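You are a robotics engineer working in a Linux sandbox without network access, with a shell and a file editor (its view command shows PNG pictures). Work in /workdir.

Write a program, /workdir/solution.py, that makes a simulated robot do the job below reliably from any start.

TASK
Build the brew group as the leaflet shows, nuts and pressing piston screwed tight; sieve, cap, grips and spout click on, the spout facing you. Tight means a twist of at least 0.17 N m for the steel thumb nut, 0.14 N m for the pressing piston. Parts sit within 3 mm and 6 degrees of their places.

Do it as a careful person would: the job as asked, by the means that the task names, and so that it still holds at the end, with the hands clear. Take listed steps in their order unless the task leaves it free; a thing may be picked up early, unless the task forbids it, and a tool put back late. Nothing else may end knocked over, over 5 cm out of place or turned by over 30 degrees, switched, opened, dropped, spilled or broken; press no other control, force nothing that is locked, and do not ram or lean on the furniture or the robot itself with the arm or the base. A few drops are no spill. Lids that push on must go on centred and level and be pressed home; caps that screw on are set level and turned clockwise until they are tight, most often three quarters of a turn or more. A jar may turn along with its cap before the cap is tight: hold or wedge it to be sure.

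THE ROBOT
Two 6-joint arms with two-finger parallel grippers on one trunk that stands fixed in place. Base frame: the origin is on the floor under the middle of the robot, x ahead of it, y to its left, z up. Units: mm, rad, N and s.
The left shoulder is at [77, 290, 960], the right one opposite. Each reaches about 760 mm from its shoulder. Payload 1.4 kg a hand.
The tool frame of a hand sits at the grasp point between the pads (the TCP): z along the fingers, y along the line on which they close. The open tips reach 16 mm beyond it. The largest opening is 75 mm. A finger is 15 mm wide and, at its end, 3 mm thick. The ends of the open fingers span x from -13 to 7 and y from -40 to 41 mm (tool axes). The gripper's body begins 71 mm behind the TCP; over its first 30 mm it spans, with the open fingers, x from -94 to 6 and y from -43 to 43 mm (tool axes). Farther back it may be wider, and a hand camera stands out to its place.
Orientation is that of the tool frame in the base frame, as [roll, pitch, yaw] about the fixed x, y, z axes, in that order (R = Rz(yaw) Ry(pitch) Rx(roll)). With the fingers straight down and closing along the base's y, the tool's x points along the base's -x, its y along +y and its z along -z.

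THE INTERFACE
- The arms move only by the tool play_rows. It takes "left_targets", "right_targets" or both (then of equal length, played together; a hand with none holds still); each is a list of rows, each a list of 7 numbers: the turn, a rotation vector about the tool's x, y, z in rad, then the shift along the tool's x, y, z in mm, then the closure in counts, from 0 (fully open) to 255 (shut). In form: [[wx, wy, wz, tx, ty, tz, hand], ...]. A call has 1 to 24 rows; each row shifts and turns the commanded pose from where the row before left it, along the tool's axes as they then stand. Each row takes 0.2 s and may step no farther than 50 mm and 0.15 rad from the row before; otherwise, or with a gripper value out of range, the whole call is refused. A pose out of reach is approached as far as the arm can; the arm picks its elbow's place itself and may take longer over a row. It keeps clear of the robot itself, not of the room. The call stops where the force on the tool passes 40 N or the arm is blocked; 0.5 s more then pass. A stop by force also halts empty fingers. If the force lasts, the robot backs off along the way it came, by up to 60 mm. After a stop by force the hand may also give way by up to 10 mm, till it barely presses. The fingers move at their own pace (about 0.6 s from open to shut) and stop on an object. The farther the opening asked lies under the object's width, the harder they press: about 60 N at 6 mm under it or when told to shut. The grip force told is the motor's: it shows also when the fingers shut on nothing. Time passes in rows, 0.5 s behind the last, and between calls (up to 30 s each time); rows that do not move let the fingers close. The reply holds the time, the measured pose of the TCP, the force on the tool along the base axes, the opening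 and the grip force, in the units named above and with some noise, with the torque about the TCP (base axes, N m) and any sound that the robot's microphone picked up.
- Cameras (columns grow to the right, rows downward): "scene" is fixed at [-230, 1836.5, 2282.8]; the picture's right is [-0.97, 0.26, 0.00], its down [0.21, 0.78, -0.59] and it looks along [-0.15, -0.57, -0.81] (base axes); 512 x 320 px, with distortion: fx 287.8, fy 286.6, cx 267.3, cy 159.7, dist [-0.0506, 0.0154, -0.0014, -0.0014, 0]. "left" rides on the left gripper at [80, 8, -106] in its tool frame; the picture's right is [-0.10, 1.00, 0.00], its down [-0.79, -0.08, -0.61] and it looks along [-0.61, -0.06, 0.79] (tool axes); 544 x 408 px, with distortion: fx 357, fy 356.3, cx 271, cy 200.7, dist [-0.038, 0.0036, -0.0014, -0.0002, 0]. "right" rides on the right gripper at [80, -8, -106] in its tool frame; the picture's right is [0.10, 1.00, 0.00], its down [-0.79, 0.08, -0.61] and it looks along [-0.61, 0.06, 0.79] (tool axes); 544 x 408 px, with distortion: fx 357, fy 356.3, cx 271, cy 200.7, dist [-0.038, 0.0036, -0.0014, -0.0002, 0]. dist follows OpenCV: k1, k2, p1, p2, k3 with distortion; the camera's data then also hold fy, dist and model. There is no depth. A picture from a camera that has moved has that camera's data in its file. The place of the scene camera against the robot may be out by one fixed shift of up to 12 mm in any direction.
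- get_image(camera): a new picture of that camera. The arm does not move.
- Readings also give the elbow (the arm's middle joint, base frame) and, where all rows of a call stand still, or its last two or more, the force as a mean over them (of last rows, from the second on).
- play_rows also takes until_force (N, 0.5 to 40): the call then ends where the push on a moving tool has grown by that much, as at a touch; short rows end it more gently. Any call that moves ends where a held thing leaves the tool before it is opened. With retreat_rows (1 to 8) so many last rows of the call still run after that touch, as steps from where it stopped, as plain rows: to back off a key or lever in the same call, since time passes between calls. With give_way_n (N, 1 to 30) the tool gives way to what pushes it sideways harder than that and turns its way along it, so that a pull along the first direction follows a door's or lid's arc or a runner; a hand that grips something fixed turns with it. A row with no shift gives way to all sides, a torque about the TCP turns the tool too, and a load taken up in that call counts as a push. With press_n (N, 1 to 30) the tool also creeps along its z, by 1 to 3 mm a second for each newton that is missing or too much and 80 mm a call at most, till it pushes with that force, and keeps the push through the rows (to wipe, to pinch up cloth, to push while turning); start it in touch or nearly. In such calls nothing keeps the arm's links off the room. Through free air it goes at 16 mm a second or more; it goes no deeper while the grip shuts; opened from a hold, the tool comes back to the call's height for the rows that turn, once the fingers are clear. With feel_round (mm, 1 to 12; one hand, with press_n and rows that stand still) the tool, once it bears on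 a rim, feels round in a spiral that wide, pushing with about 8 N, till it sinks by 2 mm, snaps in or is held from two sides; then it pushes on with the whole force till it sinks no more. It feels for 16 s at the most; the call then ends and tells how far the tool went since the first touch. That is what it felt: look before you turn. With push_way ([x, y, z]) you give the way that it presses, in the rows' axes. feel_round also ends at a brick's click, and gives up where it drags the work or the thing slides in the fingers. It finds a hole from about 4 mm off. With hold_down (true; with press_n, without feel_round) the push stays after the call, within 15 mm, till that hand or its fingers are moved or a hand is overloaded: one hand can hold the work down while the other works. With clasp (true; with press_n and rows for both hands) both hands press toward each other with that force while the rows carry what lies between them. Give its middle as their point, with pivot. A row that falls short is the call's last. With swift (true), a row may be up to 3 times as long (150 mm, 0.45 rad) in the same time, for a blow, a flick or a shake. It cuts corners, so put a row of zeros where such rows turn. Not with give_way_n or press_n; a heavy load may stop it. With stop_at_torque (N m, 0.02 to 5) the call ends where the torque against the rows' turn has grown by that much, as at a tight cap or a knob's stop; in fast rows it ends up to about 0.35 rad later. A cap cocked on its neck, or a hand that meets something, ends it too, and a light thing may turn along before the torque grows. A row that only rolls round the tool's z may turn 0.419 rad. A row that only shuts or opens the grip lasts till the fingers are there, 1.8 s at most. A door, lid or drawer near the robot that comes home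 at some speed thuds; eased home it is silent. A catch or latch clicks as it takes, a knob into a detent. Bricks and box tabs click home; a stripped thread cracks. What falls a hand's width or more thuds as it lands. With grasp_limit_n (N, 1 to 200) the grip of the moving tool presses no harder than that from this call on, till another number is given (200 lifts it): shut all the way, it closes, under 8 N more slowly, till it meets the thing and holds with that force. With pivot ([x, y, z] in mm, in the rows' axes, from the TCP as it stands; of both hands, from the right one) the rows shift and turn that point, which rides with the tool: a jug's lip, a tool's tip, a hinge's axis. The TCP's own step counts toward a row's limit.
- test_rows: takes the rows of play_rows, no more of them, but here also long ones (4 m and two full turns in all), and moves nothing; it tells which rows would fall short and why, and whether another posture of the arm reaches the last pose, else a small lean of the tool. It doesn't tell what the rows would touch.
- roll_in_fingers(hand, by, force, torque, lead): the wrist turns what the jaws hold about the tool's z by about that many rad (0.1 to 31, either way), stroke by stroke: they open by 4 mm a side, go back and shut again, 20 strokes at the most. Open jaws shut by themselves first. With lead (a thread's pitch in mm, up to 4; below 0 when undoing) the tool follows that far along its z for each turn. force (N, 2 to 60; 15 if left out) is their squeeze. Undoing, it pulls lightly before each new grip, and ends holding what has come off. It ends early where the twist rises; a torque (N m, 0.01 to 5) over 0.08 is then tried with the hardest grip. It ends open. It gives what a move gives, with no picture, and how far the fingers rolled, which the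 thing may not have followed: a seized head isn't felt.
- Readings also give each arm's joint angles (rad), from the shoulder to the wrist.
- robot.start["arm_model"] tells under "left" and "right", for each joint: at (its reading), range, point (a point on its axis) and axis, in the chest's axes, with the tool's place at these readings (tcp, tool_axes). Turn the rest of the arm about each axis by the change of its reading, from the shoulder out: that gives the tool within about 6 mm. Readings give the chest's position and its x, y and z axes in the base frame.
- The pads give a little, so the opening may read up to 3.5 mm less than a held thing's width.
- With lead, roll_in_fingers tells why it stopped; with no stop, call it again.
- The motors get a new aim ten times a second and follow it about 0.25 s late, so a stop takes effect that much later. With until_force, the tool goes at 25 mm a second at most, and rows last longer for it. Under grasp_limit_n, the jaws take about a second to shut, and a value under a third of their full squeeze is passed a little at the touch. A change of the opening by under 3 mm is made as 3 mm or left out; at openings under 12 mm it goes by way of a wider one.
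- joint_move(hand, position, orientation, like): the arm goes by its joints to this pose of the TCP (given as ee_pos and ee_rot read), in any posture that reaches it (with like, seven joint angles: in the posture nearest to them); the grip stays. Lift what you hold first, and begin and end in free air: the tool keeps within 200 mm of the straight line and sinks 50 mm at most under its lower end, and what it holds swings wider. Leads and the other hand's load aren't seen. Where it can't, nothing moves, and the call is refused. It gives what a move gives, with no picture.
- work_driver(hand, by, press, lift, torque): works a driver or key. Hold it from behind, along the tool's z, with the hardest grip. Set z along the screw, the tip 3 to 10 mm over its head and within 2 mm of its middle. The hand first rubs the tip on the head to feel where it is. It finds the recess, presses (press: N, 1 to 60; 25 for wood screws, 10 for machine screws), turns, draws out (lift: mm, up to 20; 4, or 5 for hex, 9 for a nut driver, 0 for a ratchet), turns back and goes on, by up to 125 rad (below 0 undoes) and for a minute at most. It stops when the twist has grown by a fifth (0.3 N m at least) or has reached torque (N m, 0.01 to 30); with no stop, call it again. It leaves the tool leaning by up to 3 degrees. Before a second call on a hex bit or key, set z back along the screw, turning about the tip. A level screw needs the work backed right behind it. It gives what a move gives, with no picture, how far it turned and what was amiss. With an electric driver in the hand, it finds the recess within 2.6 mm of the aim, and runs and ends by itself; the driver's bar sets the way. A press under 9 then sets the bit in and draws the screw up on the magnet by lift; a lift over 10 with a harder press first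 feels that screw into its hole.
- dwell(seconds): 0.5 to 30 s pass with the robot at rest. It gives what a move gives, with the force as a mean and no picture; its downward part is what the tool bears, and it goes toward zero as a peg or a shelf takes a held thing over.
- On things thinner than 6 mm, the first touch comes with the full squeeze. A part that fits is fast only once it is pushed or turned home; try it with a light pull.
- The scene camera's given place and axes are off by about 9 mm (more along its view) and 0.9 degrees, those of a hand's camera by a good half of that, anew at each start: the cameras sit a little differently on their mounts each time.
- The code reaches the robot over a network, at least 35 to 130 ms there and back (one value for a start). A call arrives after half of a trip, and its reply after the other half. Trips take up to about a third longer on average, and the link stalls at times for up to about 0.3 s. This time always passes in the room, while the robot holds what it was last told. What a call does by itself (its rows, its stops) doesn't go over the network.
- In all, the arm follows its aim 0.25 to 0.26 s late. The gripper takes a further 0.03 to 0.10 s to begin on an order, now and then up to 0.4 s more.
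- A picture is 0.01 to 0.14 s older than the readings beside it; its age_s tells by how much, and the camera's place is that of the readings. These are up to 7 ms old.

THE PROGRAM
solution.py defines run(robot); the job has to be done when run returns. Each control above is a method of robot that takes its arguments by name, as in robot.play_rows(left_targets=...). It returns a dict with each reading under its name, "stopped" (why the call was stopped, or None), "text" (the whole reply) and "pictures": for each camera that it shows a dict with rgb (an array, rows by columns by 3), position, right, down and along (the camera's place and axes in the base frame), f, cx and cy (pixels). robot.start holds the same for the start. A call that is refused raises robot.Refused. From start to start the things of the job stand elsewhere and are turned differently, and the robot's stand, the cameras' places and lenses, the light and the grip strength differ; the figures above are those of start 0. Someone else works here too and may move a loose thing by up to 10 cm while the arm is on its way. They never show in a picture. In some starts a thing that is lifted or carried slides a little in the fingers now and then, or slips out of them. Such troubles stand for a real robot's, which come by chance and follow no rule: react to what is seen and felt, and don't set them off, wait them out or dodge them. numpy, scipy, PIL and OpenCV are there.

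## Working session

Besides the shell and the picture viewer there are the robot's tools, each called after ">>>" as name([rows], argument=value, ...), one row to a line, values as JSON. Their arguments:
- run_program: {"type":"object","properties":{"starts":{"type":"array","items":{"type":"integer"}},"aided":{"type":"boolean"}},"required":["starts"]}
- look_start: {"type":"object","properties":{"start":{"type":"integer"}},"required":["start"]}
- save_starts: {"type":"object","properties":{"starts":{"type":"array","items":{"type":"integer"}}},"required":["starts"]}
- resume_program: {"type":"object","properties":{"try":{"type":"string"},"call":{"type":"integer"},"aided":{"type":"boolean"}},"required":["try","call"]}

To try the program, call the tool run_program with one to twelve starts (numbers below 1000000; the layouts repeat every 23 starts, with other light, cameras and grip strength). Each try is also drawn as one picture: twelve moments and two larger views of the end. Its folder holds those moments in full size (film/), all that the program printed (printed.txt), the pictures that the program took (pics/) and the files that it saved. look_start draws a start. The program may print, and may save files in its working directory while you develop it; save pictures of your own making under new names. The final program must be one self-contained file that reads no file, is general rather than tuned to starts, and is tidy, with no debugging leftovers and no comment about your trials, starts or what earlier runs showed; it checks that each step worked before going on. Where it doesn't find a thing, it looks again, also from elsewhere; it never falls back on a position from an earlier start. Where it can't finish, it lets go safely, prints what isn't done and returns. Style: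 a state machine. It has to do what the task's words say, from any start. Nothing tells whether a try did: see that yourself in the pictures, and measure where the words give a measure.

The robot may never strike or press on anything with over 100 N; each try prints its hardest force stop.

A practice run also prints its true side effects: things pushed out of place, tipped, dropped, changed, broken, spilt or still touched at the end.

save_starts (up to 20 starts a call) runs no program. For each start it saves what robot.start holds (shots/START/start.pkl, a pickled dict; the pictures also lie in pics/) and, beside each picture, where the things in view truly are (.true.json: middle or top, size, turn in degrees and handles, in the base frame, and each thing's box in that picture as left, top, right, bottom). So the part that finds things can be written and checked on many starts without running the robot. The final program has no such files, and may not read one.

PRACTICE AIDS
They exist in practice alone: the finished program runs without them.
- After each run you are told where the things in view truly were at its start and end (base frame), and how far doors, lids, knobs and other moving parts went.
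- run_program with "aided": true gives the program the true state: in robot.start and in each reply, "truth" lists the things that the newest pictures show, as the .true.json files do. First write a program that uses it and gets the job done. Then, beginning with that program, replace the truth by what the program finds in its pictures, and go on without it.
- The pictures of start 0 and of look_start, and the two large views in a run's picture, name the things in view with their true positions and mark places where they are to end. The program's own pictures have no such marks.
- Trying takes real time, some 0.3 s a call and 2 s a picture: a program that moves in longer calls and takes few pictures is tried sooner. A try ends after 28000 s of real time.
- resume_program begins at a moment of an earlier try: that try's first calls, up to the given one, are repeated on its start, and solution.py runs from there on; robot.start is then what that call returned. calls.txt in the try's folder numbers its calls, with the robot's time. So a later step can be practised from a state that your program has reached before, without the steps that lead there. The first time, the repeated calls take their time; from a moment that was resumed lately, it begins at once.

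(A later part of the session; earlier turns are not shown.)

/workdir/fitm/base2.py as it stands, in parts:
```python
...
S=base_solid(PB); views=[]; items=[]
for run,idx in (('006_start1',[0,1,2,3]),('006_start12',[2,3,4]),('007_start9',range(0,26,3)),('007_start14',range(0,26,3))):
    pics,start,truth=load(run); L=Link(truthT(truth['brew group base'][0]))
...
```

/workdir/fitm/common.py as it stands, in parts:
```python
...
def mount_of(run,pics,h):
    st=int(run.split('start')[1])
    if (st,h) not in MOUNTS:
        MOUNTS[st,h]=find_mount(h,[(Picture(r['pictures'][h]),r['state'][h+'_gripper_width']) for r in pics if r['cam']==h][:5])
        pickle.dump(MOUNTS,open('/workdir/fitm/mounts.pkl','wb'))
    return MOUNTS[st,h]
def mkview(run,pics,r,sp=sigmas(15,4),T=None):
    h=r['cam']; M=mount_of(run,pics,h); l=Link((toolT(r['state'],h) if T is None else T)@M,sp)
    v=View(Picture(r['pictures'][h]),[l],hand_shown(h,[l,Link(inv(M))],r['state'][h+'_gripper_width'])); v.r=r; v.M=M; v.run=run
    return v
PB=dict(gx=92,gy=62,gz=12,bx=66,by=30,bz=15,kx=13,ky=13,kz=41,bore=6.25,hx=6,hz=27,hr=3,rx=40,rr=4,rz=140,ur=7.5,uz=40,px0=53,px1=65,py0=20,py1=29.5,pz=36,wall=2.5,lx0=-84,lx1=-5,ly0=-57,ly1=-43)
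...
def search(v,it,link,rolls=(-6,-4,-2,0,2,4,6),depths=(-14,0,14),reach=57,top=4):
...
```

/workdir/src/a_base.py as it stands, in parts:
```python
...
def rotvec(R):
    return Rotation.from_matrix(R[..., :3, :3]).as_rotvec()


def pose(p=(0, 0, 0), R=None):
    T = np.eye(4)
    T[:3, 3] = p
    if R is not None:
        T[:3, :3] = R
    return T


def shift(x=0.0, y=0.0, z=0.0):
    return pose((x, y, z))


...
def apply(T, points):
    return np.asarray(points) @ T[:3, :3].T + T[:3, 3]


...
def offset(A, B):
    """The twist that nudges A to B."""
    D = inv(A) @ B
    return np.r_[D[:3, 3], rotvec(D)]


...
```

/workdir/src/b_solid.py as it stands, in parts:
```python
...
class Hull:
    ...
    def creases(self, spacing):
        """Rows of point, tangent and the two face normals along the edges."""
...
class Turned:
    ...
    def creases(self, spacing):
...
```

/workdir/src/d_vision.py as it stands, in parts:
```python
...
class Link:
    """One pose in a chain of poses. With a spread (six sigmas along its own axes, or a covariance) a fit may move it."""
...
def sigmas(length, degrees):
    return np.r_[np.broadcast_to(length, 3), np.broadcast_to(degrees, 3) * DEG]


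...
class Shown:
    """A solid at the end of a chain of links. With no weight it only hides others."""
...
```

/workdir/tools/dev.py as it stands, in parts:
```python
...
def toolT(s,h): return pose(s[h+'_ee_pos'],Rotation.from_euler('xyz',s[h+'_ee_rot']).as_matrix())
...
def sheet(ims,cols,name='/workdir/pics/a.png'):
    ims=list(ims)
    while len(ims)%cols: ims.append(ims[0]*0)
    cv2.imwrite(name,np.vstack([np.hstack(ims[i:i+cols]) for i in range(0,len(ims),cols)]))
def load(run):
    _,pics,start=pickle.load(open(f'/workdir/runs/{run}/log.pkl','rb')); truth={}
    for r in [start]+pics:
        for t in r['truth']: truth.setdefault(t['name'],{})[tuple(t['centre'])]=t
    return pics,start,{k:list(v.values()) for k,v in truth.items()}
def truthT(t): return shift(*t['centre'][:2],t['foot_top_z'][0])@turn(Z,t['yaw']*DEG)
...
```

View /workdir/pics/a.png

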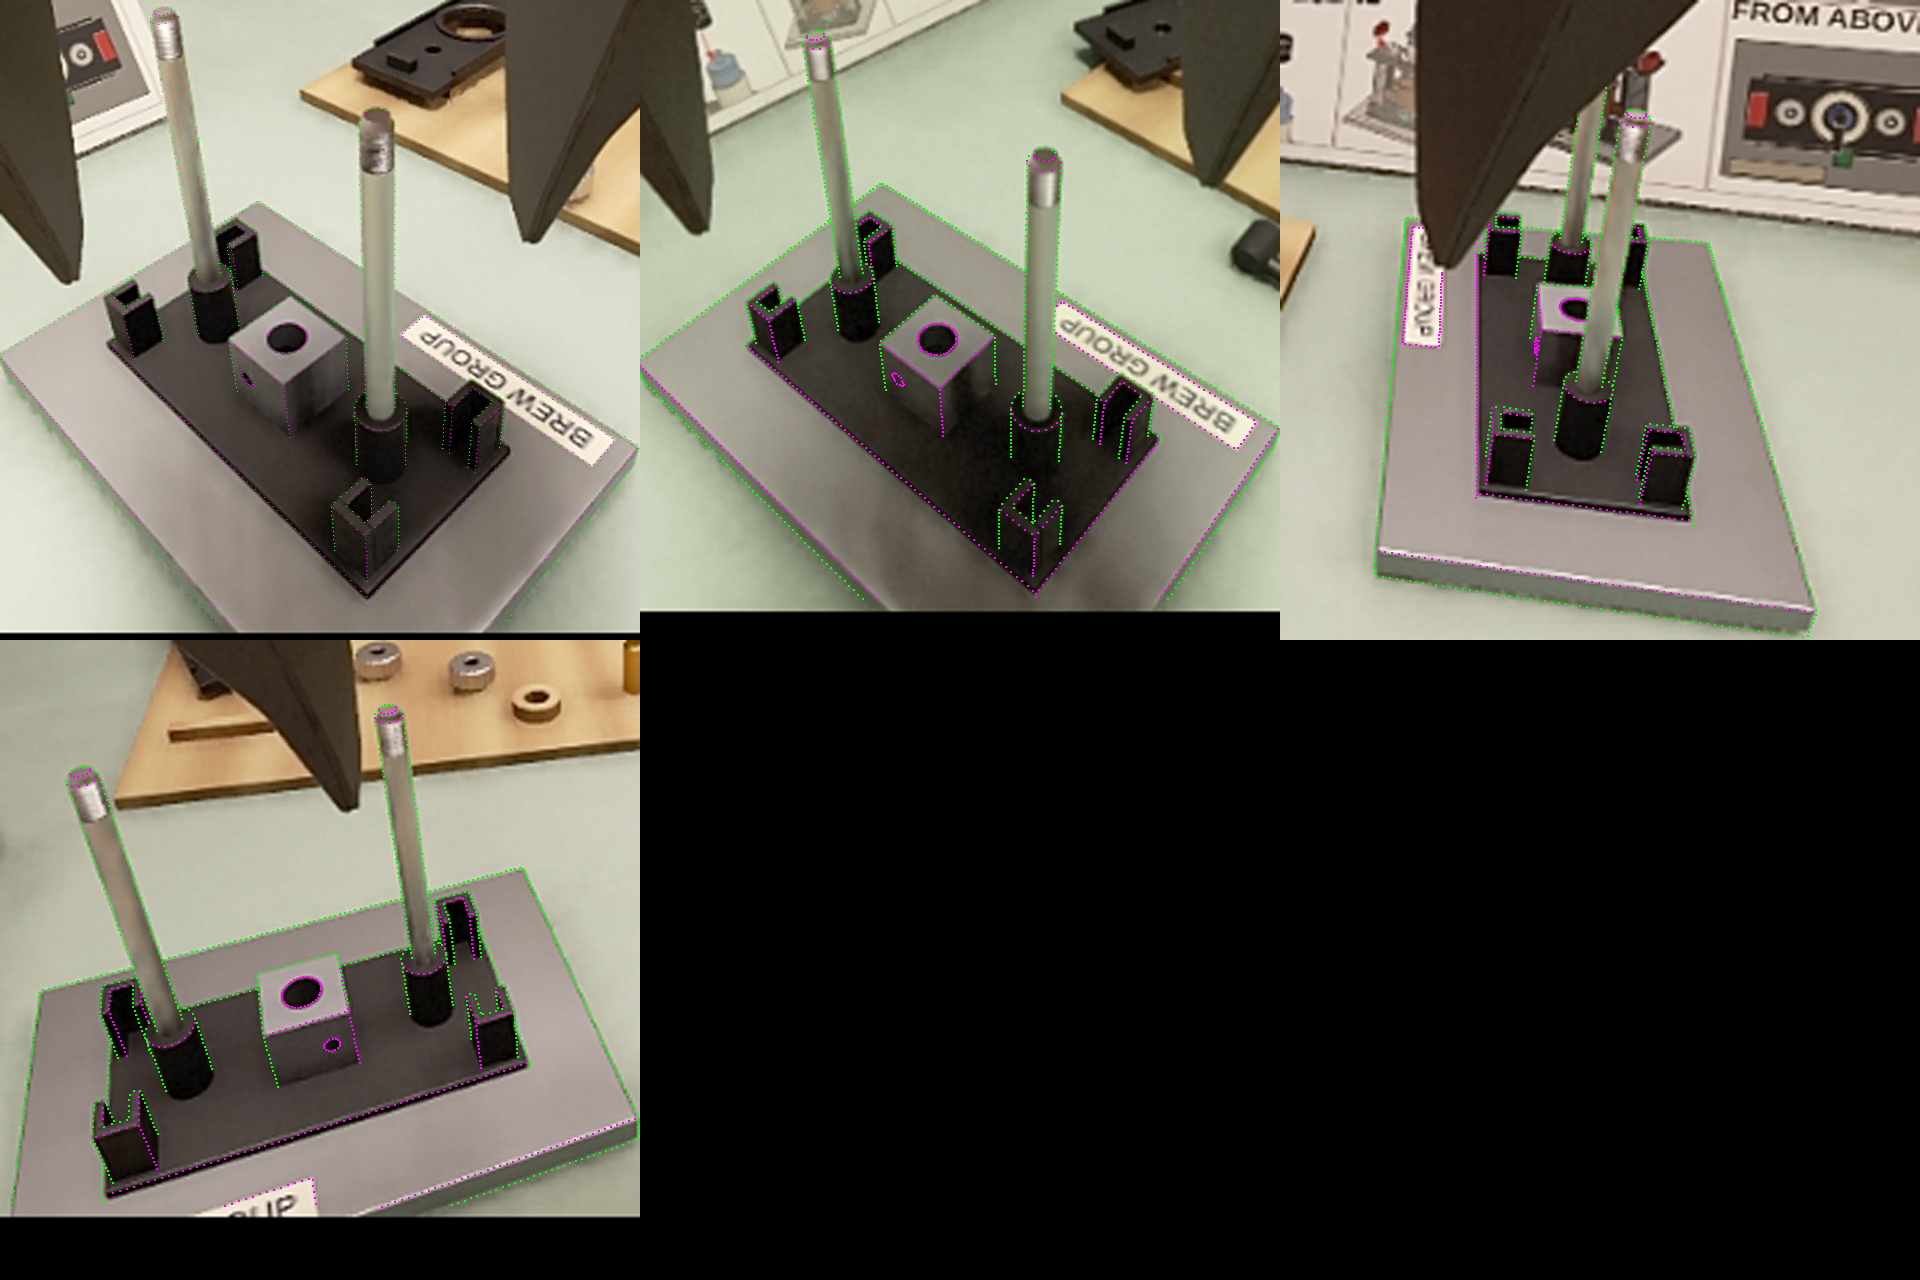

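```bash
cd /workdir/fitm && python3 - <<'EOF'
from common import *
np.set_printoptions(precision=4)
sys.path.insert(0,'/workdir/exp'); from kin import Kin
for st in (0,5):
  s=pickle.load(open(f'/workdir/shots/{st}/start.pkl','rb'))
  for h in HANDS:
    m=s['arm_model'][h]; k=Kin(m,s['chest position'])
    if st==0 and h=='left': print(m); 
    p,R,J,P,A=k.fk(np.array([0,0,0,np.pi/2,np.pi/2,np.pi/2,0]),True)
    print(h,s['chest position'],s['chest axes'] if 'chest axes' in s else None,p,R.ravel()); print(np.c_[P,A][[0,1,3,4,5,6]])
print([ (pickle.load(open(f'/workdir/shots/{st}/start.pkl','rb'))['chest position']) for st in range(8)])
EOF
```

```text
{'at': [0.52866, 0.25499, 0.0, 1.4214, 1.46293, 1.5776, 0.51662], 'range': [[-2.58309, 3.01942], [-1.53589, 2.05949], [0.0, 0.0], [0.03491, 3.05433], [-1.53589, 1.53589], [0.03491, 3.10669], [-2.05949, 2.05949]], 'point': [[60.0, 300.0, -40.9], [77.3, 289.9, 0.0], [77.3, 289.9, 0.0], [134.8, 256.3, 255.5], [350.6, 130.3, 289.3], [384.9, 110.3, 215.4], [350.9, 130.4, 180.0]], 'axis': [[0.0, 0.0, -1.0], [0.5043, 0.8635, 0.0], [0.0, 0.0, 0.0], [0.5043, 0.8635, 0.0], [0.5043, 0.8635, 0.0], [0.8635, -0.5043, 0.0024], [-0.0055, -0.0047, 1.0]], 'slides': [False, False, False, False, False, False, False], 'tcp': [307.7, 131.5, 48.8], 'tool_axes': [[-0.9999, 0.012, -0.0054], [0.012, 0.9999, 0.0048], [0.0055, 0.0047, -1.0]]}
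left [-0.0, 0.0, 960.0] [[1.0, 0.0, 0.0], [0.0, 1.0, 0.0], [0.0, 0.0, 1.0]] [ 281.0178  299.99   1043.7169] [-1.     -0.      0.0001 -0.      1.      0.     -0.0001  0.     -1.    ]
[[  60.      300.      919.1       0.        0.       -1.    ]
 [  80.0325  300.0045  960.       -0.0001    1.        0.    ]
 [  80.0302  299.9882 1224.0369   -0.0001    1.        0.    ]
 [ 324.9672  300.0334 1283.9865   -0.0001    1.        0.    ]
 [ 364.5042  300.0638 1209.9965    1.        0.0001    0.0001]
 [ 324.9274  300.0308 1174.6857   -0.0001   -0.        1.    ]]
right [-0.0, 0.0, 960.0] [[1.0, 0.0, 0.0], [0.0, 1.0, 0.0], [0.0, 0.0, 1.0]] [ 281.0038 -300.0243 1043.7036] [-1.      0.0001  0.      0.0001  1.      0.     -0.      0.     -1.    ]
[[  60.     -300.      919.1       0.        0.        1.    ]
 [  80.0002 -299.9647  960.        0.0001    1.        0.    ]
 [  79.9723 -300.0065 1223.9571    0.0001    1.       -0.    ]
 [ 324.9784 -299.9314 1284.0371    0.0001    1.        0.    ]
 [ 364.4371 -299.9933 1210.0329   -1.        0.0001   -0.    ]
 [ 324.9827 -300.0397 1174.729     0.0001    0.0001   -1.    ]]
left [0.0, 0.0, 959.9] [[1.0, 0.0, 0.0], [0.0, 1.0, 0.0], [0.0, 0.0, 1.0]] [ 281.0087  299.9839 1043.5991] [-1.     -0.     -0.     -0.      1.      0.0001  0.      0.0001 -1.    ]
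[[  60.      300.      919.        0.        0.       -1.    ]
 [  79.985   299.9662  959.9      -0.        1.        0.    ]
 [  80.0227  300.0149 1223.8705   -0.        1.        0.    ]
 [ 325.0213  299.9483 1283.9375   -0.        1.       -0.    ]
 [ 364.4984  300.0527 1209.8717    1.        0.       -0.    ]
 [ 324.9952  300.0277 1174.6374    0.       -0.0001    1.    ]]
right [0.0, 0.0, 959.9] [[1.0, 0.0, 0.0], [0.0, 1.0, 0.0], [0.0, 0.0, 1.0]] [ 280.9937 -299.9751 1043.5608] [-1. -0.  0. -0.  1. -0. -0. -0. -1.]
[[  60.     -300.      919.        0.        0.        1.    ]
 [  79.9424 -299.9677  959.9      -0.0001    1.        0.    ]
 [  80.0175 -299.9712 1223.8949   -0.0001    1.        0.    ]
 [ 324.9708 -299.9496 1283.9294   -0.0001    1.       -0.    ]
 [ 364.5071 -300.021  1209.8708   -1.       -0.0001   -0.    ]
 [ 325.019  -299.9644 1174.6268    0.        0.       -1.    ]]
[[-0.0, 0.0, 960.0], [0.2, 0.1, 960.0], [-0.1, -0.1, 960.0], [-0.1, -0.1, 960.0], [0.0, -0.1, 960.0], [0.0, 0.0, 959.9], [0.1, 0.2, 960.0], [0.2, 0.0, 960.0]]
```

```bash
cd /workdir && cat > src/e_kinematics.py <<'EOF'
# ---------------------------------------------------------------- the arm's kinematics
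# Joints: yaw, shoulder, elbow, wrist pitch, wrist lean and roll, counted alike for both arms.

SHOULDERS = {hand: np.array([60.0, 300.0 * SIDE[hand], 960.0]) for hand in HANDS}
AXES = (2, 1, 1, 1, 0, 2)
LIMBS = np.array([[0, 0, 0], [20, 0, 0], [0, 0, 264], [-60, 0, 245], [0, 0, -74], [0, 0, 0]], float)
WRIST_TO_TOOL = pose([-44, 0, -166.3], np.diag([-1.0, 1, -1]))
PITCH_ZERO = np.array([0, 0, 0, np.pi, 0, 0])
JOINT_RANGE = np.array([[-2.4, -1.2, 0.42, -1.535, -1.535, -2.059], [2.4, 2.05, 3.0, 1.535, 1.535, 2.059]])


def about(axis, angles):
    """Rotation matrices about a coordinate axis."""
    i, j = (axis + 1) % 3, (axis + 2) % 3
    R = np.zeros(np.shape(angles) + (3, 3))
    R[..., axis, axis] = 1
    R[..., i, i] = R[..., j, j] = np.cos(angles)
    R[..., j, i] = np.sin(angles)
    R[..., i, j] = -R[..., j, i]
    return R


def joint_frames(hand, q):
    """The tool's pose, and each joint's place and axis, for one set of joint angles or a stack of them."""
    q = np.asarray(q) - PITCH_ZERO
    R, p, places, axes = np.broadcast_to(np.eye(3), q.shape[:-1] + (3, 3)), SHOULDERS[hand], [], []
    for k, axis in enumerate(AXES):
        p = p + R @ LIMBS[k]
        R = R @ about(axis, q[..., k])
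        places.append(p)
        axes.append(R[..., axis])
    T = np.zeros(q.shape[:-1] + (4, 4))
    T[..., :3, :3], T[..., :3, 3], T[..., 3, 3] = R, p, 1
    return T @ WRIST_TO_TOOL, np.stack(places, -2), np.stack(axes, -2)


def forward(hand, q):
    return joint_frames(hand, q)[0]


def jacobian(hand, q):
    """How the joints shift and turn the tool, along the base axes."""
    T, places, axes = joint_frames(hand, q)
    return np.c_[np.cross(axes, T[:3, 3] - places), axes].T


def inverse(hand, T):
    """The joint angles for a tool pose or a stack of them. Out of reach, the elbow comes out straight."""
    W = T @ inv(WRIST_TO_TOOL)
    w = W[..., :3, 3] - SHOULDERS[hand]
    yaw = np.arctan2(w[..., 1], w[..., 0])
    R = about(2, -yaw) @ W[..., :3, :3]
    pitch, lean = np.arctan2(R[..., 0, 2], R[..., 2, 2]), -np.arcsin(R[..., 1, 2].clip(-1, 1))
    roll = np.arctan2(R[..., 1, 0], R[..., 1, 1])
    out = np.hypot(w[..., 0], w[..., 1]) - LIMBS[4, 2] * np.sin(pitch) - LIMBS[1, 0]
    up = w[..., 2] - LIMBS[4, 2] * np.cos(pitch)
    upper, fore = np.linalg.norm(LIMBS[2:4], axis=1)
    bend = np.arccos(((out ** 2 + up ** 2 - upper ** 2 - fore ** 2) / (2 * upper * fore)).clip(-1, 1))
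    shoulder = np.arctan2(out, up) - np.arctan2(fore * np.sin(bend), upper + fore * np.cos(bend))
    elbow = bend - np.arctan2(LIMBS[3, 0], LIMBS[3, 2])
    return np.stack([yaw, shoulder, elbow, np.pi + pitch - shoulder - elbow, lean, roll], -1)


def leeway(q):
    """How far the nearest joint is from the end of its range."""
    return np.minimum(q - JOINT_RANGE[0], JOINT_RANGE[1] - q).min(-1)


def read_joints(hand, reading):
    """The joint angles that best agree with both the joints and the tool pose of a reading."""
    raw, s = reading[hand + "_joint angles"], SIDE[hand]
    q = np.array([-s * raw[0], raw[1], raw[3], raw[4], s * (raw[5] - np.pi / 2), s * raw[6]])
    miss = reading[hand + "_ee_pos"] - forward(hand, q)[:3, 3]
    J = jacobian(hand, q)[:3]
    return q + J.T @ np.linalg.solve(J @ J.T + 200.0 ** 2 * np.eye(3), miss)


EOF
cd fitm && cat >> common.py <<'EOF'
PB.update(gz=10.2, bx=65.87, by=32.17, bz=13.1, kx=13.1, ky=13.1, kz=39.3, bore=6.21, hx=6.01, hz=26.3, hr=2.58, rx=40.1, rr=3.94, rz=139, ur=7.42, uz=39.9, px0=50.04, px1=62.59, py0=17.12, py1=29.42, pz=36, wall=2.67, lx0=-85.49, lx1=-6.91, ly0=-59.01, ly1=-45.68)
_bs=base_solid
def base_solid(P):
    S=_bs(P); S.creases=S.creases[S.creases[:,0,2]>0.5]; return S
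EOF
cat > cal1.py <<'EOF'
from common import *
S=base_solid(PB); out=[]
for st in map(int,sys.argv[1:]):
    run=f'007_start{st}'; pics,start,truth=load(run); L=Link(truthT(truth['brew group base'][0]))
    for h in HANDS:
        R=[(i,r) for i,r in enumerate(pics) if r['cam']==h and r['tag']=='cal']; dq=np.zeros(6); done={}
        for rep in range(3):
            for i,r in R:
                if i in done: continue
                q=read_joints(h,r['state']); v=mkview(run,pics,r,T=forward(h,q+dq)); it=Shown(S,[L]); v.shown.append(it)
                sc=search(v,it,v.camera[0],rolls=(-9,-6,-3,0,3,6,9) if not done else (-4,-2,0,2,4),reach=72 if not done else 39)
                if sc>0.58:
                    fit([v],(2,1.5,1.5),1500); T=v.camera[0].T@inv(v.M); done[i]=dict(st=st,h=h,i=i,q=q,T=T,C=v.camera[0].T,cov=v.camera[0].covariance,M=v.M,sc=sc,B=L.T,state=r['state'],dq=inverse(h,T)-q)
                    dq=np.median([d['dq'] for d in done.values()],0)
        D=np.array([d['dq'] for d in done.values()]); print(st,h,len(done),dq*1000,D.std(0)*1000,abs(offset(forward(h,q),toolT(r['state'],h)))/sigmas(1,1))
        out+=list(done.values())
    pickle.dump([o for o in out if o['st']==st],open(f'cal{st}.pkl','wb'))
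EOF
(python3 cal1.py 12 1 9 & python3 cal1.py 16 7 14; wait)
```

```text
12 left 26 [ -2.7  -13.22  23.31 -17.89 -15.1  -54.15] [ 5.45 10.33  8.52  9.65  7.7   6.56] [  8.93 278.99  26.8    5.01  32.81  34.26]
12 right 20 [ -15.43   89.9  -127.29  120.35   -4.96   80.77] [17.57 20.82 52.64 37.05 10.39 19.16] [  9.3  301.91  22.88   4.47  18.15  21.65]
1 left 24 [ -5.94 -26.89  34.09 -25.42   8.51  12.68] [ 5.45  8.58 13.65 11.44  4.77  4.8 ] [134.35  32.48  40.85  19.91   5.01  43.38]
1 right 26 [-5.78  6.42 -3.92 13.66  5.48 51.82] [ 3.69  5.   11.22  9.05  5.89  5.37] [129.57 141.03  52.68   1.7    2.11   8.06]
9 left 23 [ 11.37  36.59 -34.71  43.37   1.69 -49.19] [ 6.33  8.84 21.8  18.7   4.95  6.59] [0.09 0.12 0.04 0.01 0.07 0.07]
9 right 25 [ -7.42  17.18 -16.73  24.61  -2.19   4.92] [ 4.67  9.36 19.42 14.93  5.02  4.86] [ 62.64 103.69  41.01  44.76  16.25 120.85]
16 left 26 [-16.01 -47.27  54.68 -52.97  17.87  21.61] [13.02 10.38 21.24 21.26  9.43 14.63] [97.53 26.7  51.71  5.56  0.63 13.8 ]
16 right 21 [ -2.26  21.12 -26.39  36.03 -14.04   5.97] [ 6.25 12.45 28.19 21.48  6.34  6.76] [72.18 30.69 17.72  0.93 18.25 18.75]
7 left 12 [ -1.81 -58.27  60.24 -59.3  -35.29 -14.73] [10.97 12.24 23.26 20.78  7.76 13.64] [0.09 0.08 0.   0.03 0.02 0.08]
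7 right 24 [-19.97  85.62 -92.02 112.63 -25.72  62.67] [16.38 30.65 60.92 39.83  7.15 17.53] [ 78.4  216.98   2.93  31.64  16.67  95.65]
14 left 24 [ -9.01  13.88 -10.76  18.49  36.8   10.74] [ 6.84  7.21 12.55 11.27  5.81  8.45] [0.   0.   0.03 0.01 0.09 0.02]
14 right 25 [-7.79 -5.54  7.16  3.98 11.86 -8.97] [ 2.62  4.61 12.15 10.87  2.95  2.89] [23.05 87.89 40.1   5.54  2.73 84.26]
```

```bash
cd /workdir/fitm && cat > cal2.py <<'EOF'
from common import *
np.set_printoptions(precision=1)
for st in (12,1,9,16,7,14):
    D=pickle.load(open(f'cal{st}.pkl','rb'))
    for h in HANDS:
        d=[x for x in D if x['h']==h]
        Et=np.array([offset(forward(h,x['q']),x['T']) for x in d])/sigmas(1,1)
        Eb=np.array([np.r_[x['T'][:3,3]-forward(h,x['q'])[:3,3],rotvec(x['T']@inv(forward(h,x['q'])))] for x in d])/sigmas(1,1)
        print(st,h[0],'tool',Et.mean(0),Et.std(0),'base',Eb.mean(0),Eb.std(0))
        if (st,h)==(7,'right'):
            for x,a,b in sorted(zip(d,Et,Eb),key=lambda t:t[0]['i']): print('   ',x['q']/DEG,a,b,round(x['sc'],2))
EOF
python3 cal2.py
```

```text
12 l tool [ 1.6 -0.6  0.8  0.6 -0.5  3.3] [2.6 2.  2.  0.5 0.8 0.2] base [-2.1 -0.8 -1.3 -0.4 -0.4 -3.2] [2.  1.7 2.2 1.  0.7 0.3]
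12 r tool [ 0.9 -6.2  2.7 -0.4  3.4 -4.1] [5.8 5.8 3.7 3.4 1.3 1.1] base [ 2.5 -7.2 -2.4 -2.2  4.4  3.8] [2.6 6.9 2.8 1.7 0.8 0.3]
1 l tool [ 1.7 -1.9 -1.6 -0.3 -0.9 -0.3] [1.2 1.3 1.7 0.5 0.4 0.2] base [-2.6 -1.4  1.1 -0.  -1.1  0.4] [1.2 1.3 1.4 0.3 0.3 0.2]
1 r tool [ 2.2 -3.6  0.8 -0.2  0.5 -2.5] [2.  2.4 2.  0.7 0.5 0.4] base [ 0.3 -4.3 -1.7 -0.9  0.3  2.4] [1.  2.5 2.  0.9 0.4 0.2]
9 l tool [ 0.8  5.   2.1 -0.4  1.5  2.4] [3.1 2.5 2.3 1.5 0.8 0.6] base [ 1.1  5.6 -2.2  1.6  1.8 -2.1] [1.4 2.8 2.  0.8 0.4 0.2]
9 r tool [ 1.5 -2.5  1.3  0.3  0.8  0.1] [2.3 2.7 2.5 1.  0.5 0.3] base [-0.2 -3.4 -1.6 -0.8  1.  -0.2] [2.  2.4 2.2 0.7 0.3 0.1]
16 l tool [ 1.9 -3.1 -2.6 -0.1 -1.9 -0.4] [3.  2.2 2.5 1.5 0.7 0.7] base [-3.3 -3.6  1.7 -0.6 -2.5  0.4] [1.6 2.5 2.2 0.5 0.2 0.2]
16 r tool [ 1.5 -2.5 -0.7  0.8  1.1 -0.4] [2.4 2.5 3.5 1.1 0.7 0.4] base [-0.  -3.4  0.3 -1.4  1.1  0.1] [1.2 2.8 3.5 0.7 0.4 0.2]
7 l tool [ 3.1 -2.2 -4.6  1.6 -1.4  0.3] [4.1 1.7 2.9 1.6 2.3 0.8] base [-4.1 -4.5  2.8 -2.7 -1.8 -0.8] [2.4 2.8 2.1 0.6 1.1 0.4]
7 r tool [  4.4 -11.3   5.3   0.5   4.2  -2.5] [9.8 6.3 3.3 3.3 1.9 1.1] base [  4.  -13.2  -6.7  -4.3   3.6   2.3] [2.6 7.1 5.4 1.4 0.9 0.4]
    [22.9 39.7 59.8 71.3 19.9 64.4] [13.1 -2.6  3.1 -4.3  3.7 -0.6] [  2.4 -11.   -7.7  -3.6   3.8   2.2] 0.7
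    [ 49.2  29.6  76.   77.8 -22.7 -97.7] [-15.4 -12.1   6.5   4.4  -2.5  -4.9] [  2.3 -20.5   0.1  -5.8   2.8   2.9] 0.81
    [12.9 21.7 92.1 49.1 31.7 59.7] [10.6 -3.1  7.4 -3.9  3.7  0.2] [  2.1  -4.9 -12.1  -2.9   4.    2.1] 0.71
    [ 34.4  19.8  80.4  73.5  -6.6 -46. ] [ -5.2 -14.3   6.7   5.1   2.4  -3.1] [  3.1 -15.2  -5.8  -4.9   3.5   2.3] 0.8
    [38.3 23.2 77.  60.   4.  11.2] [ 12.3 -15.3   4.7   0.4   5.8  -2.1] [  5.4 -17.5  -8.6  -5.2   2.9   1.9] 0.77
    [ 31.2  24.4  79.2  65.2  -3.6 -17.6] [  1.7 -12.5   4.6   2.9   4.5  -3.2] [  2.2 -12.3  -4.8  -4.5   3.6   2.5] 0.79
    [46.1 25.  84.8 48.1 -1.9 -5. ] [ 10.2 -20.6   6.6   2.    5.6  -2.8] [  8.2 -20.1 -10.   -5.8   2.3   1.8] 0.77
    [ 35.9  11.9 102.9  52.9 -14.5 -50.2] [ -6.4 -16.4   6.7   4.6   2.8  -4.5] [  3.5 -18.   -4.3  -4.8   4.2   2.8] 0.79
    [37.9 37.4 58.7 63.8  2.5  7.3] [ 11.7 -15.7   5.5   0.8   5.9  -2.4] [  4.9 -17.5  -9.2  -5.3   3.    1.9] 0.79
    [14.4 28.9 69.4 80.5  0.4 22.9] [  2.6 -17.7  -3.6  -2.2   5.7  -3.5] [  8.6 -15.7   3.6  -1.8   5.8   3.5] 0.78
    [40.9 53.1 30.3 75.5  6.7 29.4] [29.6 -5.2 14.  -2.3  7.5 -1.7] [ -0.6 -23.5 -23.4  -6.7   4.    1.8] 0.77
    [ -2.3  -9.5 126.   42.7  17.9  40.9] [-4.2 -5.3  3.9 -1.5  4.  -1.4] [ 7.7 -0.3 -1.5 -2.1  3.5  1.8] 0.73
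    [32.1 44.8 46.4 76.2  6.8 27.6] [13.6 -9.9  3.3 -1.4  5.8 -1.9] [  2.5 -15.6  -6.6  -4.6   3.7   2.2] 0.75
    [ 4.1 42.6 53.5 80.8  9.1 69. ] [ 0.2 -0.9  3.2 -4.6  3.5 -1.8] [ 1.   0.  -3.2 -2.2  5.   2.6] 0.69
    [ 43.   13.8 100.   38.7  -4.1  -7.6] [ 10.7 -19.1   9.7   2.    5.4  -3.1] [  6.7 -18.6 -13.5  -5.7   2.7   1.8] 0.76
    [ 3.5 22.7 88.4 63.5 15.2 69.4] [ 0.3 -0.7  3.  -4.4  3.2 -1.2] [ 0.8  0.3 -2.9 -2.   4.7  2.4] 0.66
    [44.7 22.5 82.1 53.   0.3  1.6] [ 12.9 -17.5   7.2   1.1   5.8  -2.7] [  6.3 -18.8 -11.5  -5.6   2.5   2. ] 0.78
    [ 27.7  28.   73.6  72.   -5.4 -38.7] [ -3.4 -10.9   3.    4.5   3.2  -3.4] [  1.6 -11.4  -2.4  -4.2   4.1   2.7] 0.8
    [36.5 26.3 72.6 61.5  6.5 18.2] [ 14.1 -13.7   5.5  -0.5   6.   -2. ] [  5.  -17.  -10.1  -5.1   3.2   2. ] 0.78
    [ 23.   20.4  89.7  71.8   0.9 -27.7] [-4.  -9.3  2.   3.8  3.6 -2.7] [ 3.2 -9.6 -2.1 -3.4  3.9  2.8] 0.78
    [24.6  5.7 90.5 79.4  1.7 22.2] [ 5.4 -9.1  2.6 -0.7  5.2 -2.6] [  3.1 -10.   -3.   -3.5   3.9   2.7] 0.72
    [ 47.2  44.4  53.   61.6 -10.1 -24.3] [  5.4 -20.    9.9   3.6   4.5  -3.7] [  6.2 -19.1 -11.2  -6.1   2.5   1.9] 0.79
    [ 7.6 29.  74.6 68.1  9.4 48.2] [ 1.1 -1.2  6.  -3.1  4.7 -1.9] [ 1.1 -0.5 -6.1 -2.4  4.7  2.5] 0.76
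    [ 45.9  13.8  90.3  72.3  -6.2 -56.3] [-11.  -17.1   6.6   5.8   1.8  -3.2] [  8.4 -19.   -5.1  -5.7   2.9   2.4] 0.76
14 l tool [ 1.3  1.3  1.6 -1.6  0.5 -0.1] [2.2 2.3 2.3 0.9 1.3 0.4] base [-0.6  2.5 -1.9  2.   0.2  0.5] [1.8 2.1 1.8 0.5 0.7 0.3]
14 r tool [ 2.5 -0.1 -0.3 -0.5  0.2  1. ] [1.4 2.2 1.8 0.3 0.5 0.2] base [-2.1 -2.2 -0.5  0.5  0.7 -0.8] [0.9 1.7 1.7 0.3 0.2 0.2]
```

```bash
cd /workdir/fitm && cat > cal3.py <<'EOF'
from common import *
from scipy.optimize import least_squares
np.set_printoptions(precision=1)
DATA={}
for st in (12,1,9,16,7,14):
    D=pickle.load(open(f'cal{st}.pkl','rb')); pics=load(f'007_start{st}')[0]
    for x in D: x['dir']=np.sign(x['q']-read_joints(x['h'],pics[x['i']-1]['state'])) if x['i'] else np.zeros(6)
    for h in HANDS: DATA[st,h]=[x for x in D if x['h']==h and x['sc']>0.66]
def grav(h,q):
    T,P,A=joint_frames(h,q); pts=[(P[1]+P[2])/2,(P[2]+P[3])/2,P[3],P[4],apply(T,[-40,0,-100])]; m=[1.4,1.0,0.45,0.4,0.7]; first=[1,2,3,4,5]
    return np.array([sum(mm*9.81e-3*np.cross(p-P[k],-Z)@A[k] for p,mm,f in zip(pts,m,first) if f>=k) for k in range(6)])
SZ=dict(off=6,shift=3,tilt=2,gain=6,grav=4,back=6,tool=5,quad=6,toolr=2,toolt=3,sag=1)
def run(terms,show=False):
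    tot=[]
    for (st,h),d in DATA.items():
        Q=np.array([x['q'] for x in d]); G=np.array([grav(h,q) for q in Q]); Dr=np.array([x['dir'] for x in d]); Qc=Q-Q.mean(0); Tm=np.array([x['T'] for x in d])
        def split(x):
            o={k:np.zeros(n) for k,n in SZ.items()}; i=0
            for k in terms: o[k]=x[i:i+SZ[k]]; i+=SZ[k]
            return o
        def err(x):
            p=split(x); T=forward(h,Q+(p['off']+p['gain']*Qc+p['quad']*Qc**2+np.r_[0,p['grav'],0]*(G-G.mean(0))+p['back']*Dr)/1000)
            T=shift(*p['shift'])@pose(SHOULDERS[h])@pose(R=rot(np.r_[p['tilt'],0]/1000))@pose(-SHOULDERS[h])@T@pose(p['tool'][:3]+p['toolt'],rot(np.r_[p['tool'][3:]+p['toolr'],0]/1000))
            return np.array([np.r_[apply(a@inv(b),d[0]['B'][:3,3]+40*Z)-d[0]['B'][:3,3]-40*Z,rotvec(a@inv(b))*1000] for a,b in zip(T,Tm)])
        n=sum(SZ[k] for k in terms)
        s=least_squares(lambda x:np.r_[(err(x)/[.5,.5,.5,2,2,2]).ravel(),x/50],np.zeros(n),loss='soft_l1')
        e=np.median(abs(err(s.x)),0)*1.48*np.sqrt(6*len(d)/(6*len(d)-n)); tot.append(e)
        if show: print(st,h[0],len(d),e,' '.join(f'{k} {split(s.x)[k]}' for k in terms))
    print(terms,np.mean(tot,0).round(2).tolist())
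if __name__=='__main__':
  run(['off']); run(['off','shift'],1)
  for t in ('tilt','gain','grav','back','tool'): run(['off','shift',t],t in('gain',))
EOF
time python3 cal3.py
```

```text
Traceback (most recent call last):
  File "/workdir/fitm/cal3.py", line 31, in <module>
    run(['off']); run(['off','shift'],1)
    ~~~^^^^^^^^^
  File "/workdir/fitm/cal3.py", line 27, in run
    e=np.median(abs(err(s.x)),0)*1.48*np.sqrt(6*len(d)/(6*len(d)-n)); tot.append(e)
                                              ~~~~~~~~^^~~~~~~~~~~~
ZeroDivisionError: division by zero

real	0m2.029s
user	0m1.814s
sys	0m0.145s
```

```bash
cd /workdir/fitm && sed -i "s/^def grav/DATA={k:d for k,d in DATA.items() if len(d)>12}\ndef grav/" cal3.py && time python3 cal3.py
```

```text
['off'] [1.62, 2.88, 2.29, 6.58, 4.53, 3.79]
12 l 25 [ 0.8  2.3  3.2 11.4  4.4  4. ] off [ 18.4 -17.5  19.3  -9.1 -22.8 -73. ] shift [-3.1 -6.1 -3. ]
12 r 13 [2.3 2.2 1.7 4.7 4.7 5.6] off [-0.9  5.3 39.4 42.6 -5.5 70.7] shift [19.8  1.2  9. ]
1 l 15 [0.6 2.1 0.5 4.4 3.5 4.2] off [  3.7   2.9   0.7 -19.7   4.2   1.6] shift [-7.3 -1.4  2.3]
1 r 26 [1.1 1.7 1.7 4.6 4.7 4.3] off [-11.9  -3.   10.7  11.1   9.   55.8] shift [2.7 2.1 0.8]
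9 l 22 [1.6 2.1 1.9 3.3 3.2 3.3] off [ -0.    1.9  -1.4  41.    2.1 -38.8] shift [ 9.   0.2 -1.4]
9 r 23 [0.8 1.6 1.5 6.5 5.1 2.1] off [-13.8 -10.7  21.3  14.5   1.   11. ] shift [5.2 4.7 0.9]
16 l 20 [0.9 1.4 1.  7.7 5.3 3.2] off [  4.4  -3.4 -12.7 -27.   12.4   1.2] shift [-13.1  -1.2  -3.3]
7 r 24 [1.7 2.2 2.6 4.  6.4 3.2] off [ 11.8  -0.4 -44.3 143.  -27.2  33.7] shift [ 24.1  -0.8 -17.5]
14 l 23 [1.  1.5 1.8 9.3 3.2 2.8] off [ -4.9 -12.7   1.   30.4  32.3   7.8] shift [ 5.2 -2.4 -6. ]
14 r 18 [0.7 1.9 1.2 4.7 3.6 2.5] off [-10.8  -0.5   7.4   1.3  12.7  -6.3] shift [-1. -0.  1.]
['off', 'shift'] [1.14, 1.91, 1.71, 6.05, 4.4, 3.52]
['off', 'shift', 'tilt'] [1.09, 1.52, 0.85, 2.8, 2.66, 3.65]
12 l 25 [1.4 1.1 1.7 6.1 5.3 3.3] off [ 26.6 -12.8 -19.1  25.3 -23.9 -81.5] shift [ -5.3  -9.1 -10.5] gain [ -3.6   4.4  -8.2 -29.9  10.2  -2.6]
12 r 13 [1.6 1.2 1.7 3.3 5.7 3.2] off [ 5.8 -2.7 14.5 75.7 -5.7 64.4] shift [22.2 -0.5  0.2] gain [-18.9  13.9  -4.2 -23.6  -9.7  -3.3]
1 l 15 [0.6 1.1 0.3 5.1 2.3 3.5] off [  1.3 -14.6  -2.   -0.6   5.5   4. ] shift [-3.7 -2.2 -4.6] gain [ -2.3  11.7  -0.1 -10.9  -4.7  -4. ]
1 r 26 [1.3 0.8 1.  4.5 5.1 2.9] off [-11.3  -3.4 -10.4  32.2   7.8  56.1] shift [ 2.2  2.2 -4.4] gain [  0.8  10.    2.8 -10.6  14.5  -2.8]
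9 l 22 [1.5 1.2 1.  4.  4.1 3.6] off [  3.   -8.3  10.5  37.6   1.2 -42.2] shift [10.1 -1.8 -2.1] gain [ -7.3  -4.6 -13.  -15.8  -5.5  -2.1]
9 r 23 [0.7 1.1 1.  7.4 4.9 3. ] off [-11.4 -11.1   1.   34.5   0.7   8.5] shift [ 5.3  4.  -4.3] gain [-7.4 12.5  4.7 -4.9 -4.1 -3.3]
16 l 20 [1.5 1.3 0.6 5.1 3.4 2.8] off [  6.7  -9.1  -3.9 -31.2  12.2  -1.4] shift [-13.3  -2.6  -3.4] gain [-3.2  4.9 -2.1 -5.8  7.6 -2. ]
7 r 24 [1.7 1.6 1.9 2.8 4.3 2.6] off [ 10.7 -17.8  -9.8 123.5 -27.5  35.2] shift [ 26.1   1.2 -15. ] gain [ -4.8  -2.4 -19.7 -21.2  -1.7  -3.3]
14 l 23 [0.8 1.3 1.3 6.2 3.6 2.6] off [  0.9 -16.1 -23.   57.4  32.5   1.5] shift [  4.8  -5.5 -13. ] gain [  2.6  10.6   0.3 -16.1  13.6  -3. ]
14 r 18 [0.7 1.5 0.8 3.6 2.8 2.7] off [-11.  -12.   12.    8.3  12.6  -6.3] shift [ 1.   1.8 -2.2] gain [ -3.6   2.   -6.1 -11.   -5.1  -0.9]
['off', 'shift', 'gain'] [1.18, 1.22, 1.13, 4.8, 4.14, 3.02]
['off', 'shift', 'grav'] [1.18, 1.21, 1.06, 4.56, 4.24, 3.63]
['off', 'shift', 'back'] [0.93, 0.94, 1.4, 5.51, 4.16, 2.2]
['off', 'shift', 'tool'] [1.08, 1.58, 1.39, 4.8, 3.25, 3.57]
real	0m24.446s
user	0m24.144s
sys	0m0.118s
```

```bash
cd /workdir/fitm && cat > cal4.py <<'EOF'
from cal3 import *
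run(['off','shift','tilt','back'],1)
for t in ('gain','grav','tool','toolr','toolt'): run(['off','shift','tilt','back',t],t in('grav',))
EOF
time python3 cal4.py
```

```text
12 l 25 [0.6 0.6 0.7 1.9 2.  2.2] off [ 15.8  25.5   8.  -15.  -36.8 -68.3] shift [-5.3 -2.1  0.2] tilt [  3. -32.] back [-2.9 -0.7 -0.6 -0.7 -1.6  0.1]
12 r 13 [0.8 0.6 1.5 2.9 4.5 2.3] off [ 4.5 31.9 32.  38.7  7.5 64.8] shift [19.9 -2.5 10.5] tilt [ -8.2 -19.2] back [ -3.3  -9.6 -10.2  -3.3  -2.   -0.8]
1 l 15 [0.7 0.5 0.6 2.7 2.3 1.6] off [ -0.7   9.    6.8 -25.    2.4   6.4] shift [-6.7  0.2  2.7] tilt [ 0.6 -9. ] back [-2.3 -0.1 -0.4 -0.1 -0.7 -1.8]
1 r 26 [0.6 0.7 0.5 2.3 3.4 2.5] off [-4.2 23.8  3.4 10.2 14.1 46.2] shift [ 2.  -1.9  0.6] tilt [ -1.  -23.9] back [-2.9 -0.9 -0.5 -0.9 -1.7 -2.9]
9 l 22 [0.9 0.6 0.6 2.2 3.  2.2] off [ -5.7  11.5  -6.5  44.8  -5.1 -32.7] shift [10.3  2.9 -3.3] tilt [  4.2 -13.2] back [-2.5 -1.2 -0.9 -0.5 -1.3 -0.4]
9 r 23 [0.6 0.5 0.8 1.9 2.3 1.1] off [-8.9 13.  12.4 13.3  5.8  5.3] shift [3.7 1.5 1.1] tilt [ -0.2 -17. ] back [-2.3 -0.5  0.2 -0.2 -1.6 -0.9]
16 l 20 [0.7 0.4 0.8 3.6 3.1 1.2] off [ -0.8  32.4  -1.2 -47.4   1.8   7.6] shift [-13.2   2.4   1.9] tilt [ -4.8 -29.8] back [-2.7 -0.6 -0.3  0.3 -0.7 -0.4]
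7 r 24 [1.1 0.9 1.3 2.9 2.9 2.5] off [ 18.7  24.1 -41.9 126.4 -19.3  26.4] shift [ 22.5  -5.  -12. ] tilt [ -3.3 -15.7] back [-3.6 -0.8 -0.7 -1.2 -2.2 -0.2]
14 l 23 [0.6 0.5 0.3 2.9 2.4 2.5] off [-9.  26.7  0.7 16.4 23.2 13. ] shift [ 3.2  0.9 -1.3] tilt [  2.1 -28.3] back [-2.1 -1.  -0.4 -0.1 -1.2 -1.8]
14 r 18 [0.4 0.9 0.7 1.6 2.7 1.1] off [ -1.4  11.9   6.4  -1.2  17.9 -16.7] shift [ 0.4 -4.4  1.7] tilt [ -2.9 -12.4] back [-3.3 -0.2 -0.  -0.3 -1.8 -1.2]
['off', 'shift', 'tilt', 'back'] [0.7, 0.63, 0.79, 2.49, 2.86, 1.93]
['off', 'shift', 'tilt', 'back', 'gain'] [0.57, 0.54, 0.69, 2.46, 2.3, 1.92]
12 l 25 [0.5 0.5 0.5 1.4 1.4 1.4] off [ 17.4  22.9   3.   -9.2 -35.3 -70.1] shift [-5.4 -3.  -1.3] tilt [  2.3 -29.8] back [-2.8 -1.3 -0.7 -0.4 -1.5 -0.2] grav [0.6 4.  5.5 1.4]
12 r 13 [1.  0.5 0.7 3.4 2.9 3.1] off [ 3.3 28.9 23.8 49.6  3.8 66.1] shift [19.7 -1.5  7.8] tilt [ -5.  -16.9] back [-3.2 -8.8 -8.8 -3.7 -1.9 -0.8] grav [ 0.8  4.9 11.3  1.3]
1 l 15 [0.5 0.3 0.4 2.2 2.7 1.8] off [ -2.    5.2  11.1 -25.3   4.7   7.1] shift [-5.7 -0.   2.3] tilt [-1.3 -8.4] back [-2.1 -1.  -0.6  0.5 -0.6 -1.9] grav [0.8 4.3 4.4 4.1]
1 r 26 [0.5 0.6 0.4 2.6 3.2 1.9] off [-3.6 27.7 -2.6 16.9 13.3 45.8] shift [ 2.2 -2.  -1.4] tilt [  2.  -28.1] back [-2.9 -0.7  0.2 -0.6 -1.6 -2.7] grav [ 0.2 -1.4  9.2 12. ]
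9 l 22 [0.8 0.7 0.5 1.9 2.8 2.3] off [ -5.1   8.2  -3.4  47.7  -5.  -33.2] shift [11.2  2.1 -4.6] tilt [  2.4 -15.6] back [-2.2 -1.3 -0.6 -0.4 -0.4 -0.4] grav [ 0.7 -0.9  7.1 17. ]
9 r 23 [0.7 0.4 0.6 2.5 2.  1.2] off [-8.9  9.5 16.6 12.2  5.3  5.5] shift [4.4 1.9 1.2] tilt [  0.  -16.5] back [-2.2 -0.9  0.5  0.  -1.5 -0.9] grav [ 0.8  6.4 -2.3  1.4]
16 l 20 [0.7 0.5 0.7 4.1 2.3 1.3] off [  0.4  24.2   4.1 -45.8   2.1   6.2] shift [-12.3   1.    0.7] tilt [ -4.6 -28.6] back [-2.6 -0.8 -0.2  0.4 -0.4 -0.4] grav [ 0.7 -0.8  6.9  5.4]
7 r 24 [0.6 0.8 1.3 2.6 2.1 1.4] off [ 16.5   5.8 -20.6 120.4 -17.9  28.2] shift [ 25.1  -2.9 -12.8] tilt [ -5.2 -14.7] back [-3.  -1.8 -0.1  0.  -2.1 -0.6] grav [  2.1 -13.4  24.1   6.2]
14 l 23 [0.5 0.5 0.4 2.7 1.1 2.4] off [-6.3 21.1 -0.4 20.1 23.6 10.4] shift [ 3.2 -0.4 -2.7] tilt [  2.4 -25.5] back [-2.1 -1.4 -0.2  0.  -1.6 -2.3] grav [  0.5   0.7   7.5 -12.9]
14 r 18 [0.7 0.5 0.5 1.4 2.  1.6] off [ -0.4  17.7   8.2   5.1  16.2 -17.4] shift [ 2.1 -3.7 -1.2] tilt [  5.7 -23.6] back [-3.2 -0.3  0.6  0.5 -0.9 -1.1] grav [ 0.8  4.7  4.3 40.3]
['off', 'shift', 'tilt', 'back', 'grav'] [0.64, 0.54, 0.59, 2.47, 2.25, 1.84]
['off', 'shift', 'tilt', 'back', 'tool'] [0.56, 0.52, 0.75, 2.19, 2.38, 1.83]
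['off', 'shift', 'tilt', 'back', 'toolr'] [0.65, 0.62, 0.73, 2.44, 2.1, 1.93]
['off', 'shift', 'tilt', 'back', 'toolt'] [0.64, 0.48, 0.77, 2.49, 2.77, 1.95]
real	0m36.089s
user	0m35.440s
sys	0m0.161s
```

```bash
cd /workdir
python3 - <<'EOF'
import json,glob,collections,numpy as np
for s in range(20):
    seen={}
    for f in glob.glob(f'shots/{s}/pics/*.true.json'):
        for t in json.load(open(f))['things']: seen[(t['name'],tuple(t['centre']))]=t
    o=[]
    for t in seen.values():
        x,y,z=t['centre']; r=min(np.hypot(x-60,y-300),np.hypot(x-60,y+300)); n=t['name']
        if any(k in n for k in('leaflet','trim','dial')): continue
        if 'base' in n or 'board' in n: o.insert(0,f"{n.split()[-1][:2] if 'base' in n else n[:12]}({x:.0f},{y:.0f},{t['yaw']:.0f})")
        elif r>545 and r<800 or t['tilt']>20 or r<230: o.append(f"{n.split()[-1]} r{r:.0f} t{t['tilt']:.0f}")
    print(s,len(seen),'; '.join(o))
EOF
```

```text
0 16 ba(516,55,93); plunger r366 t90
1 16 ba(570,60,-83); pin r287 t90; plate r568 t16
2 16 ba(544,133,-7); plate r560 t6
3 16 ba(511,91,-168); plate r585 t7; spout r418 t90
4 16 ba(500,126,166); plate r567 t11
5 16 ba(521,151,50); cap r306 t131; grip r373 t21
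6 16 ba(590,129,165); plate r572 t0
7 16 ba(507,104,5); pin r612 t0; plate r555 t0
8 16 brew group p(491,325,-90); ba(557,31,-94); pin r564 t0; plate r590 t10; grip r272 t90
9 16 ba(498,22,4); piston r356 t65
10 16 ba(585,3,-78); plate r546 t0
11 16 brew group p(523,373,-86); ba(543,93,167); frame r560 t0; frame r558 t0; plate r648 t16; grip r641 t90
12 16 ba(486,-39,-2); frame r546 t0; plunger r677 t0
13 16 ba(490,94,12); pin r616 t120; plate r607 t7; plunger r578 t0
14 16 ba(556,34,-173); plate r555 t10
15 16 ba(542,-2,85); frame r561 t0; frame r570 t0; plate r579 t0; piston r566 t0; grip r466 t27
16 16 ba(489,-8,-73); plate r608 t17
17 16 ba(526,109,-59); plate r573 t4
18 16 ba(510,7,-179); plunger r554 t0
19 16 brew group f(541,-271,-89); brew group p(525,284,-92); ba(571,4,2); frame r556 t0; frame r560 t0; plate r626 t10; cap r316 t85
```

```bash
cd /workdir && python3 - <<'EOF'
import sys; sys.path.insert(0,'tools')
from dev import *
ims=[]
for run,idx in (('006_start1',[15,16,17,18]),('007_start12',[71,72,73,74])):
    pics,_,_=load(run)
    for i in idx:
        r=pics[i]; im=r['pictures'][r['cam']]['rgb'][::-1,::-1,::-1][218:408,72:472]
        im=cv2.resize((255*(im/255.)**0.5).astype(np.uint8),None,fx=2,fy=2,interpolation=cv2.INTER_CUBIC); cv2.putText(im,f"{run[9:]}:{i} {r['tag']}",(4,14),0,0.45,(0,0,255),1); ims.append(im)
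sheet(ims,2)
EOF
```

```text
(no output)
```

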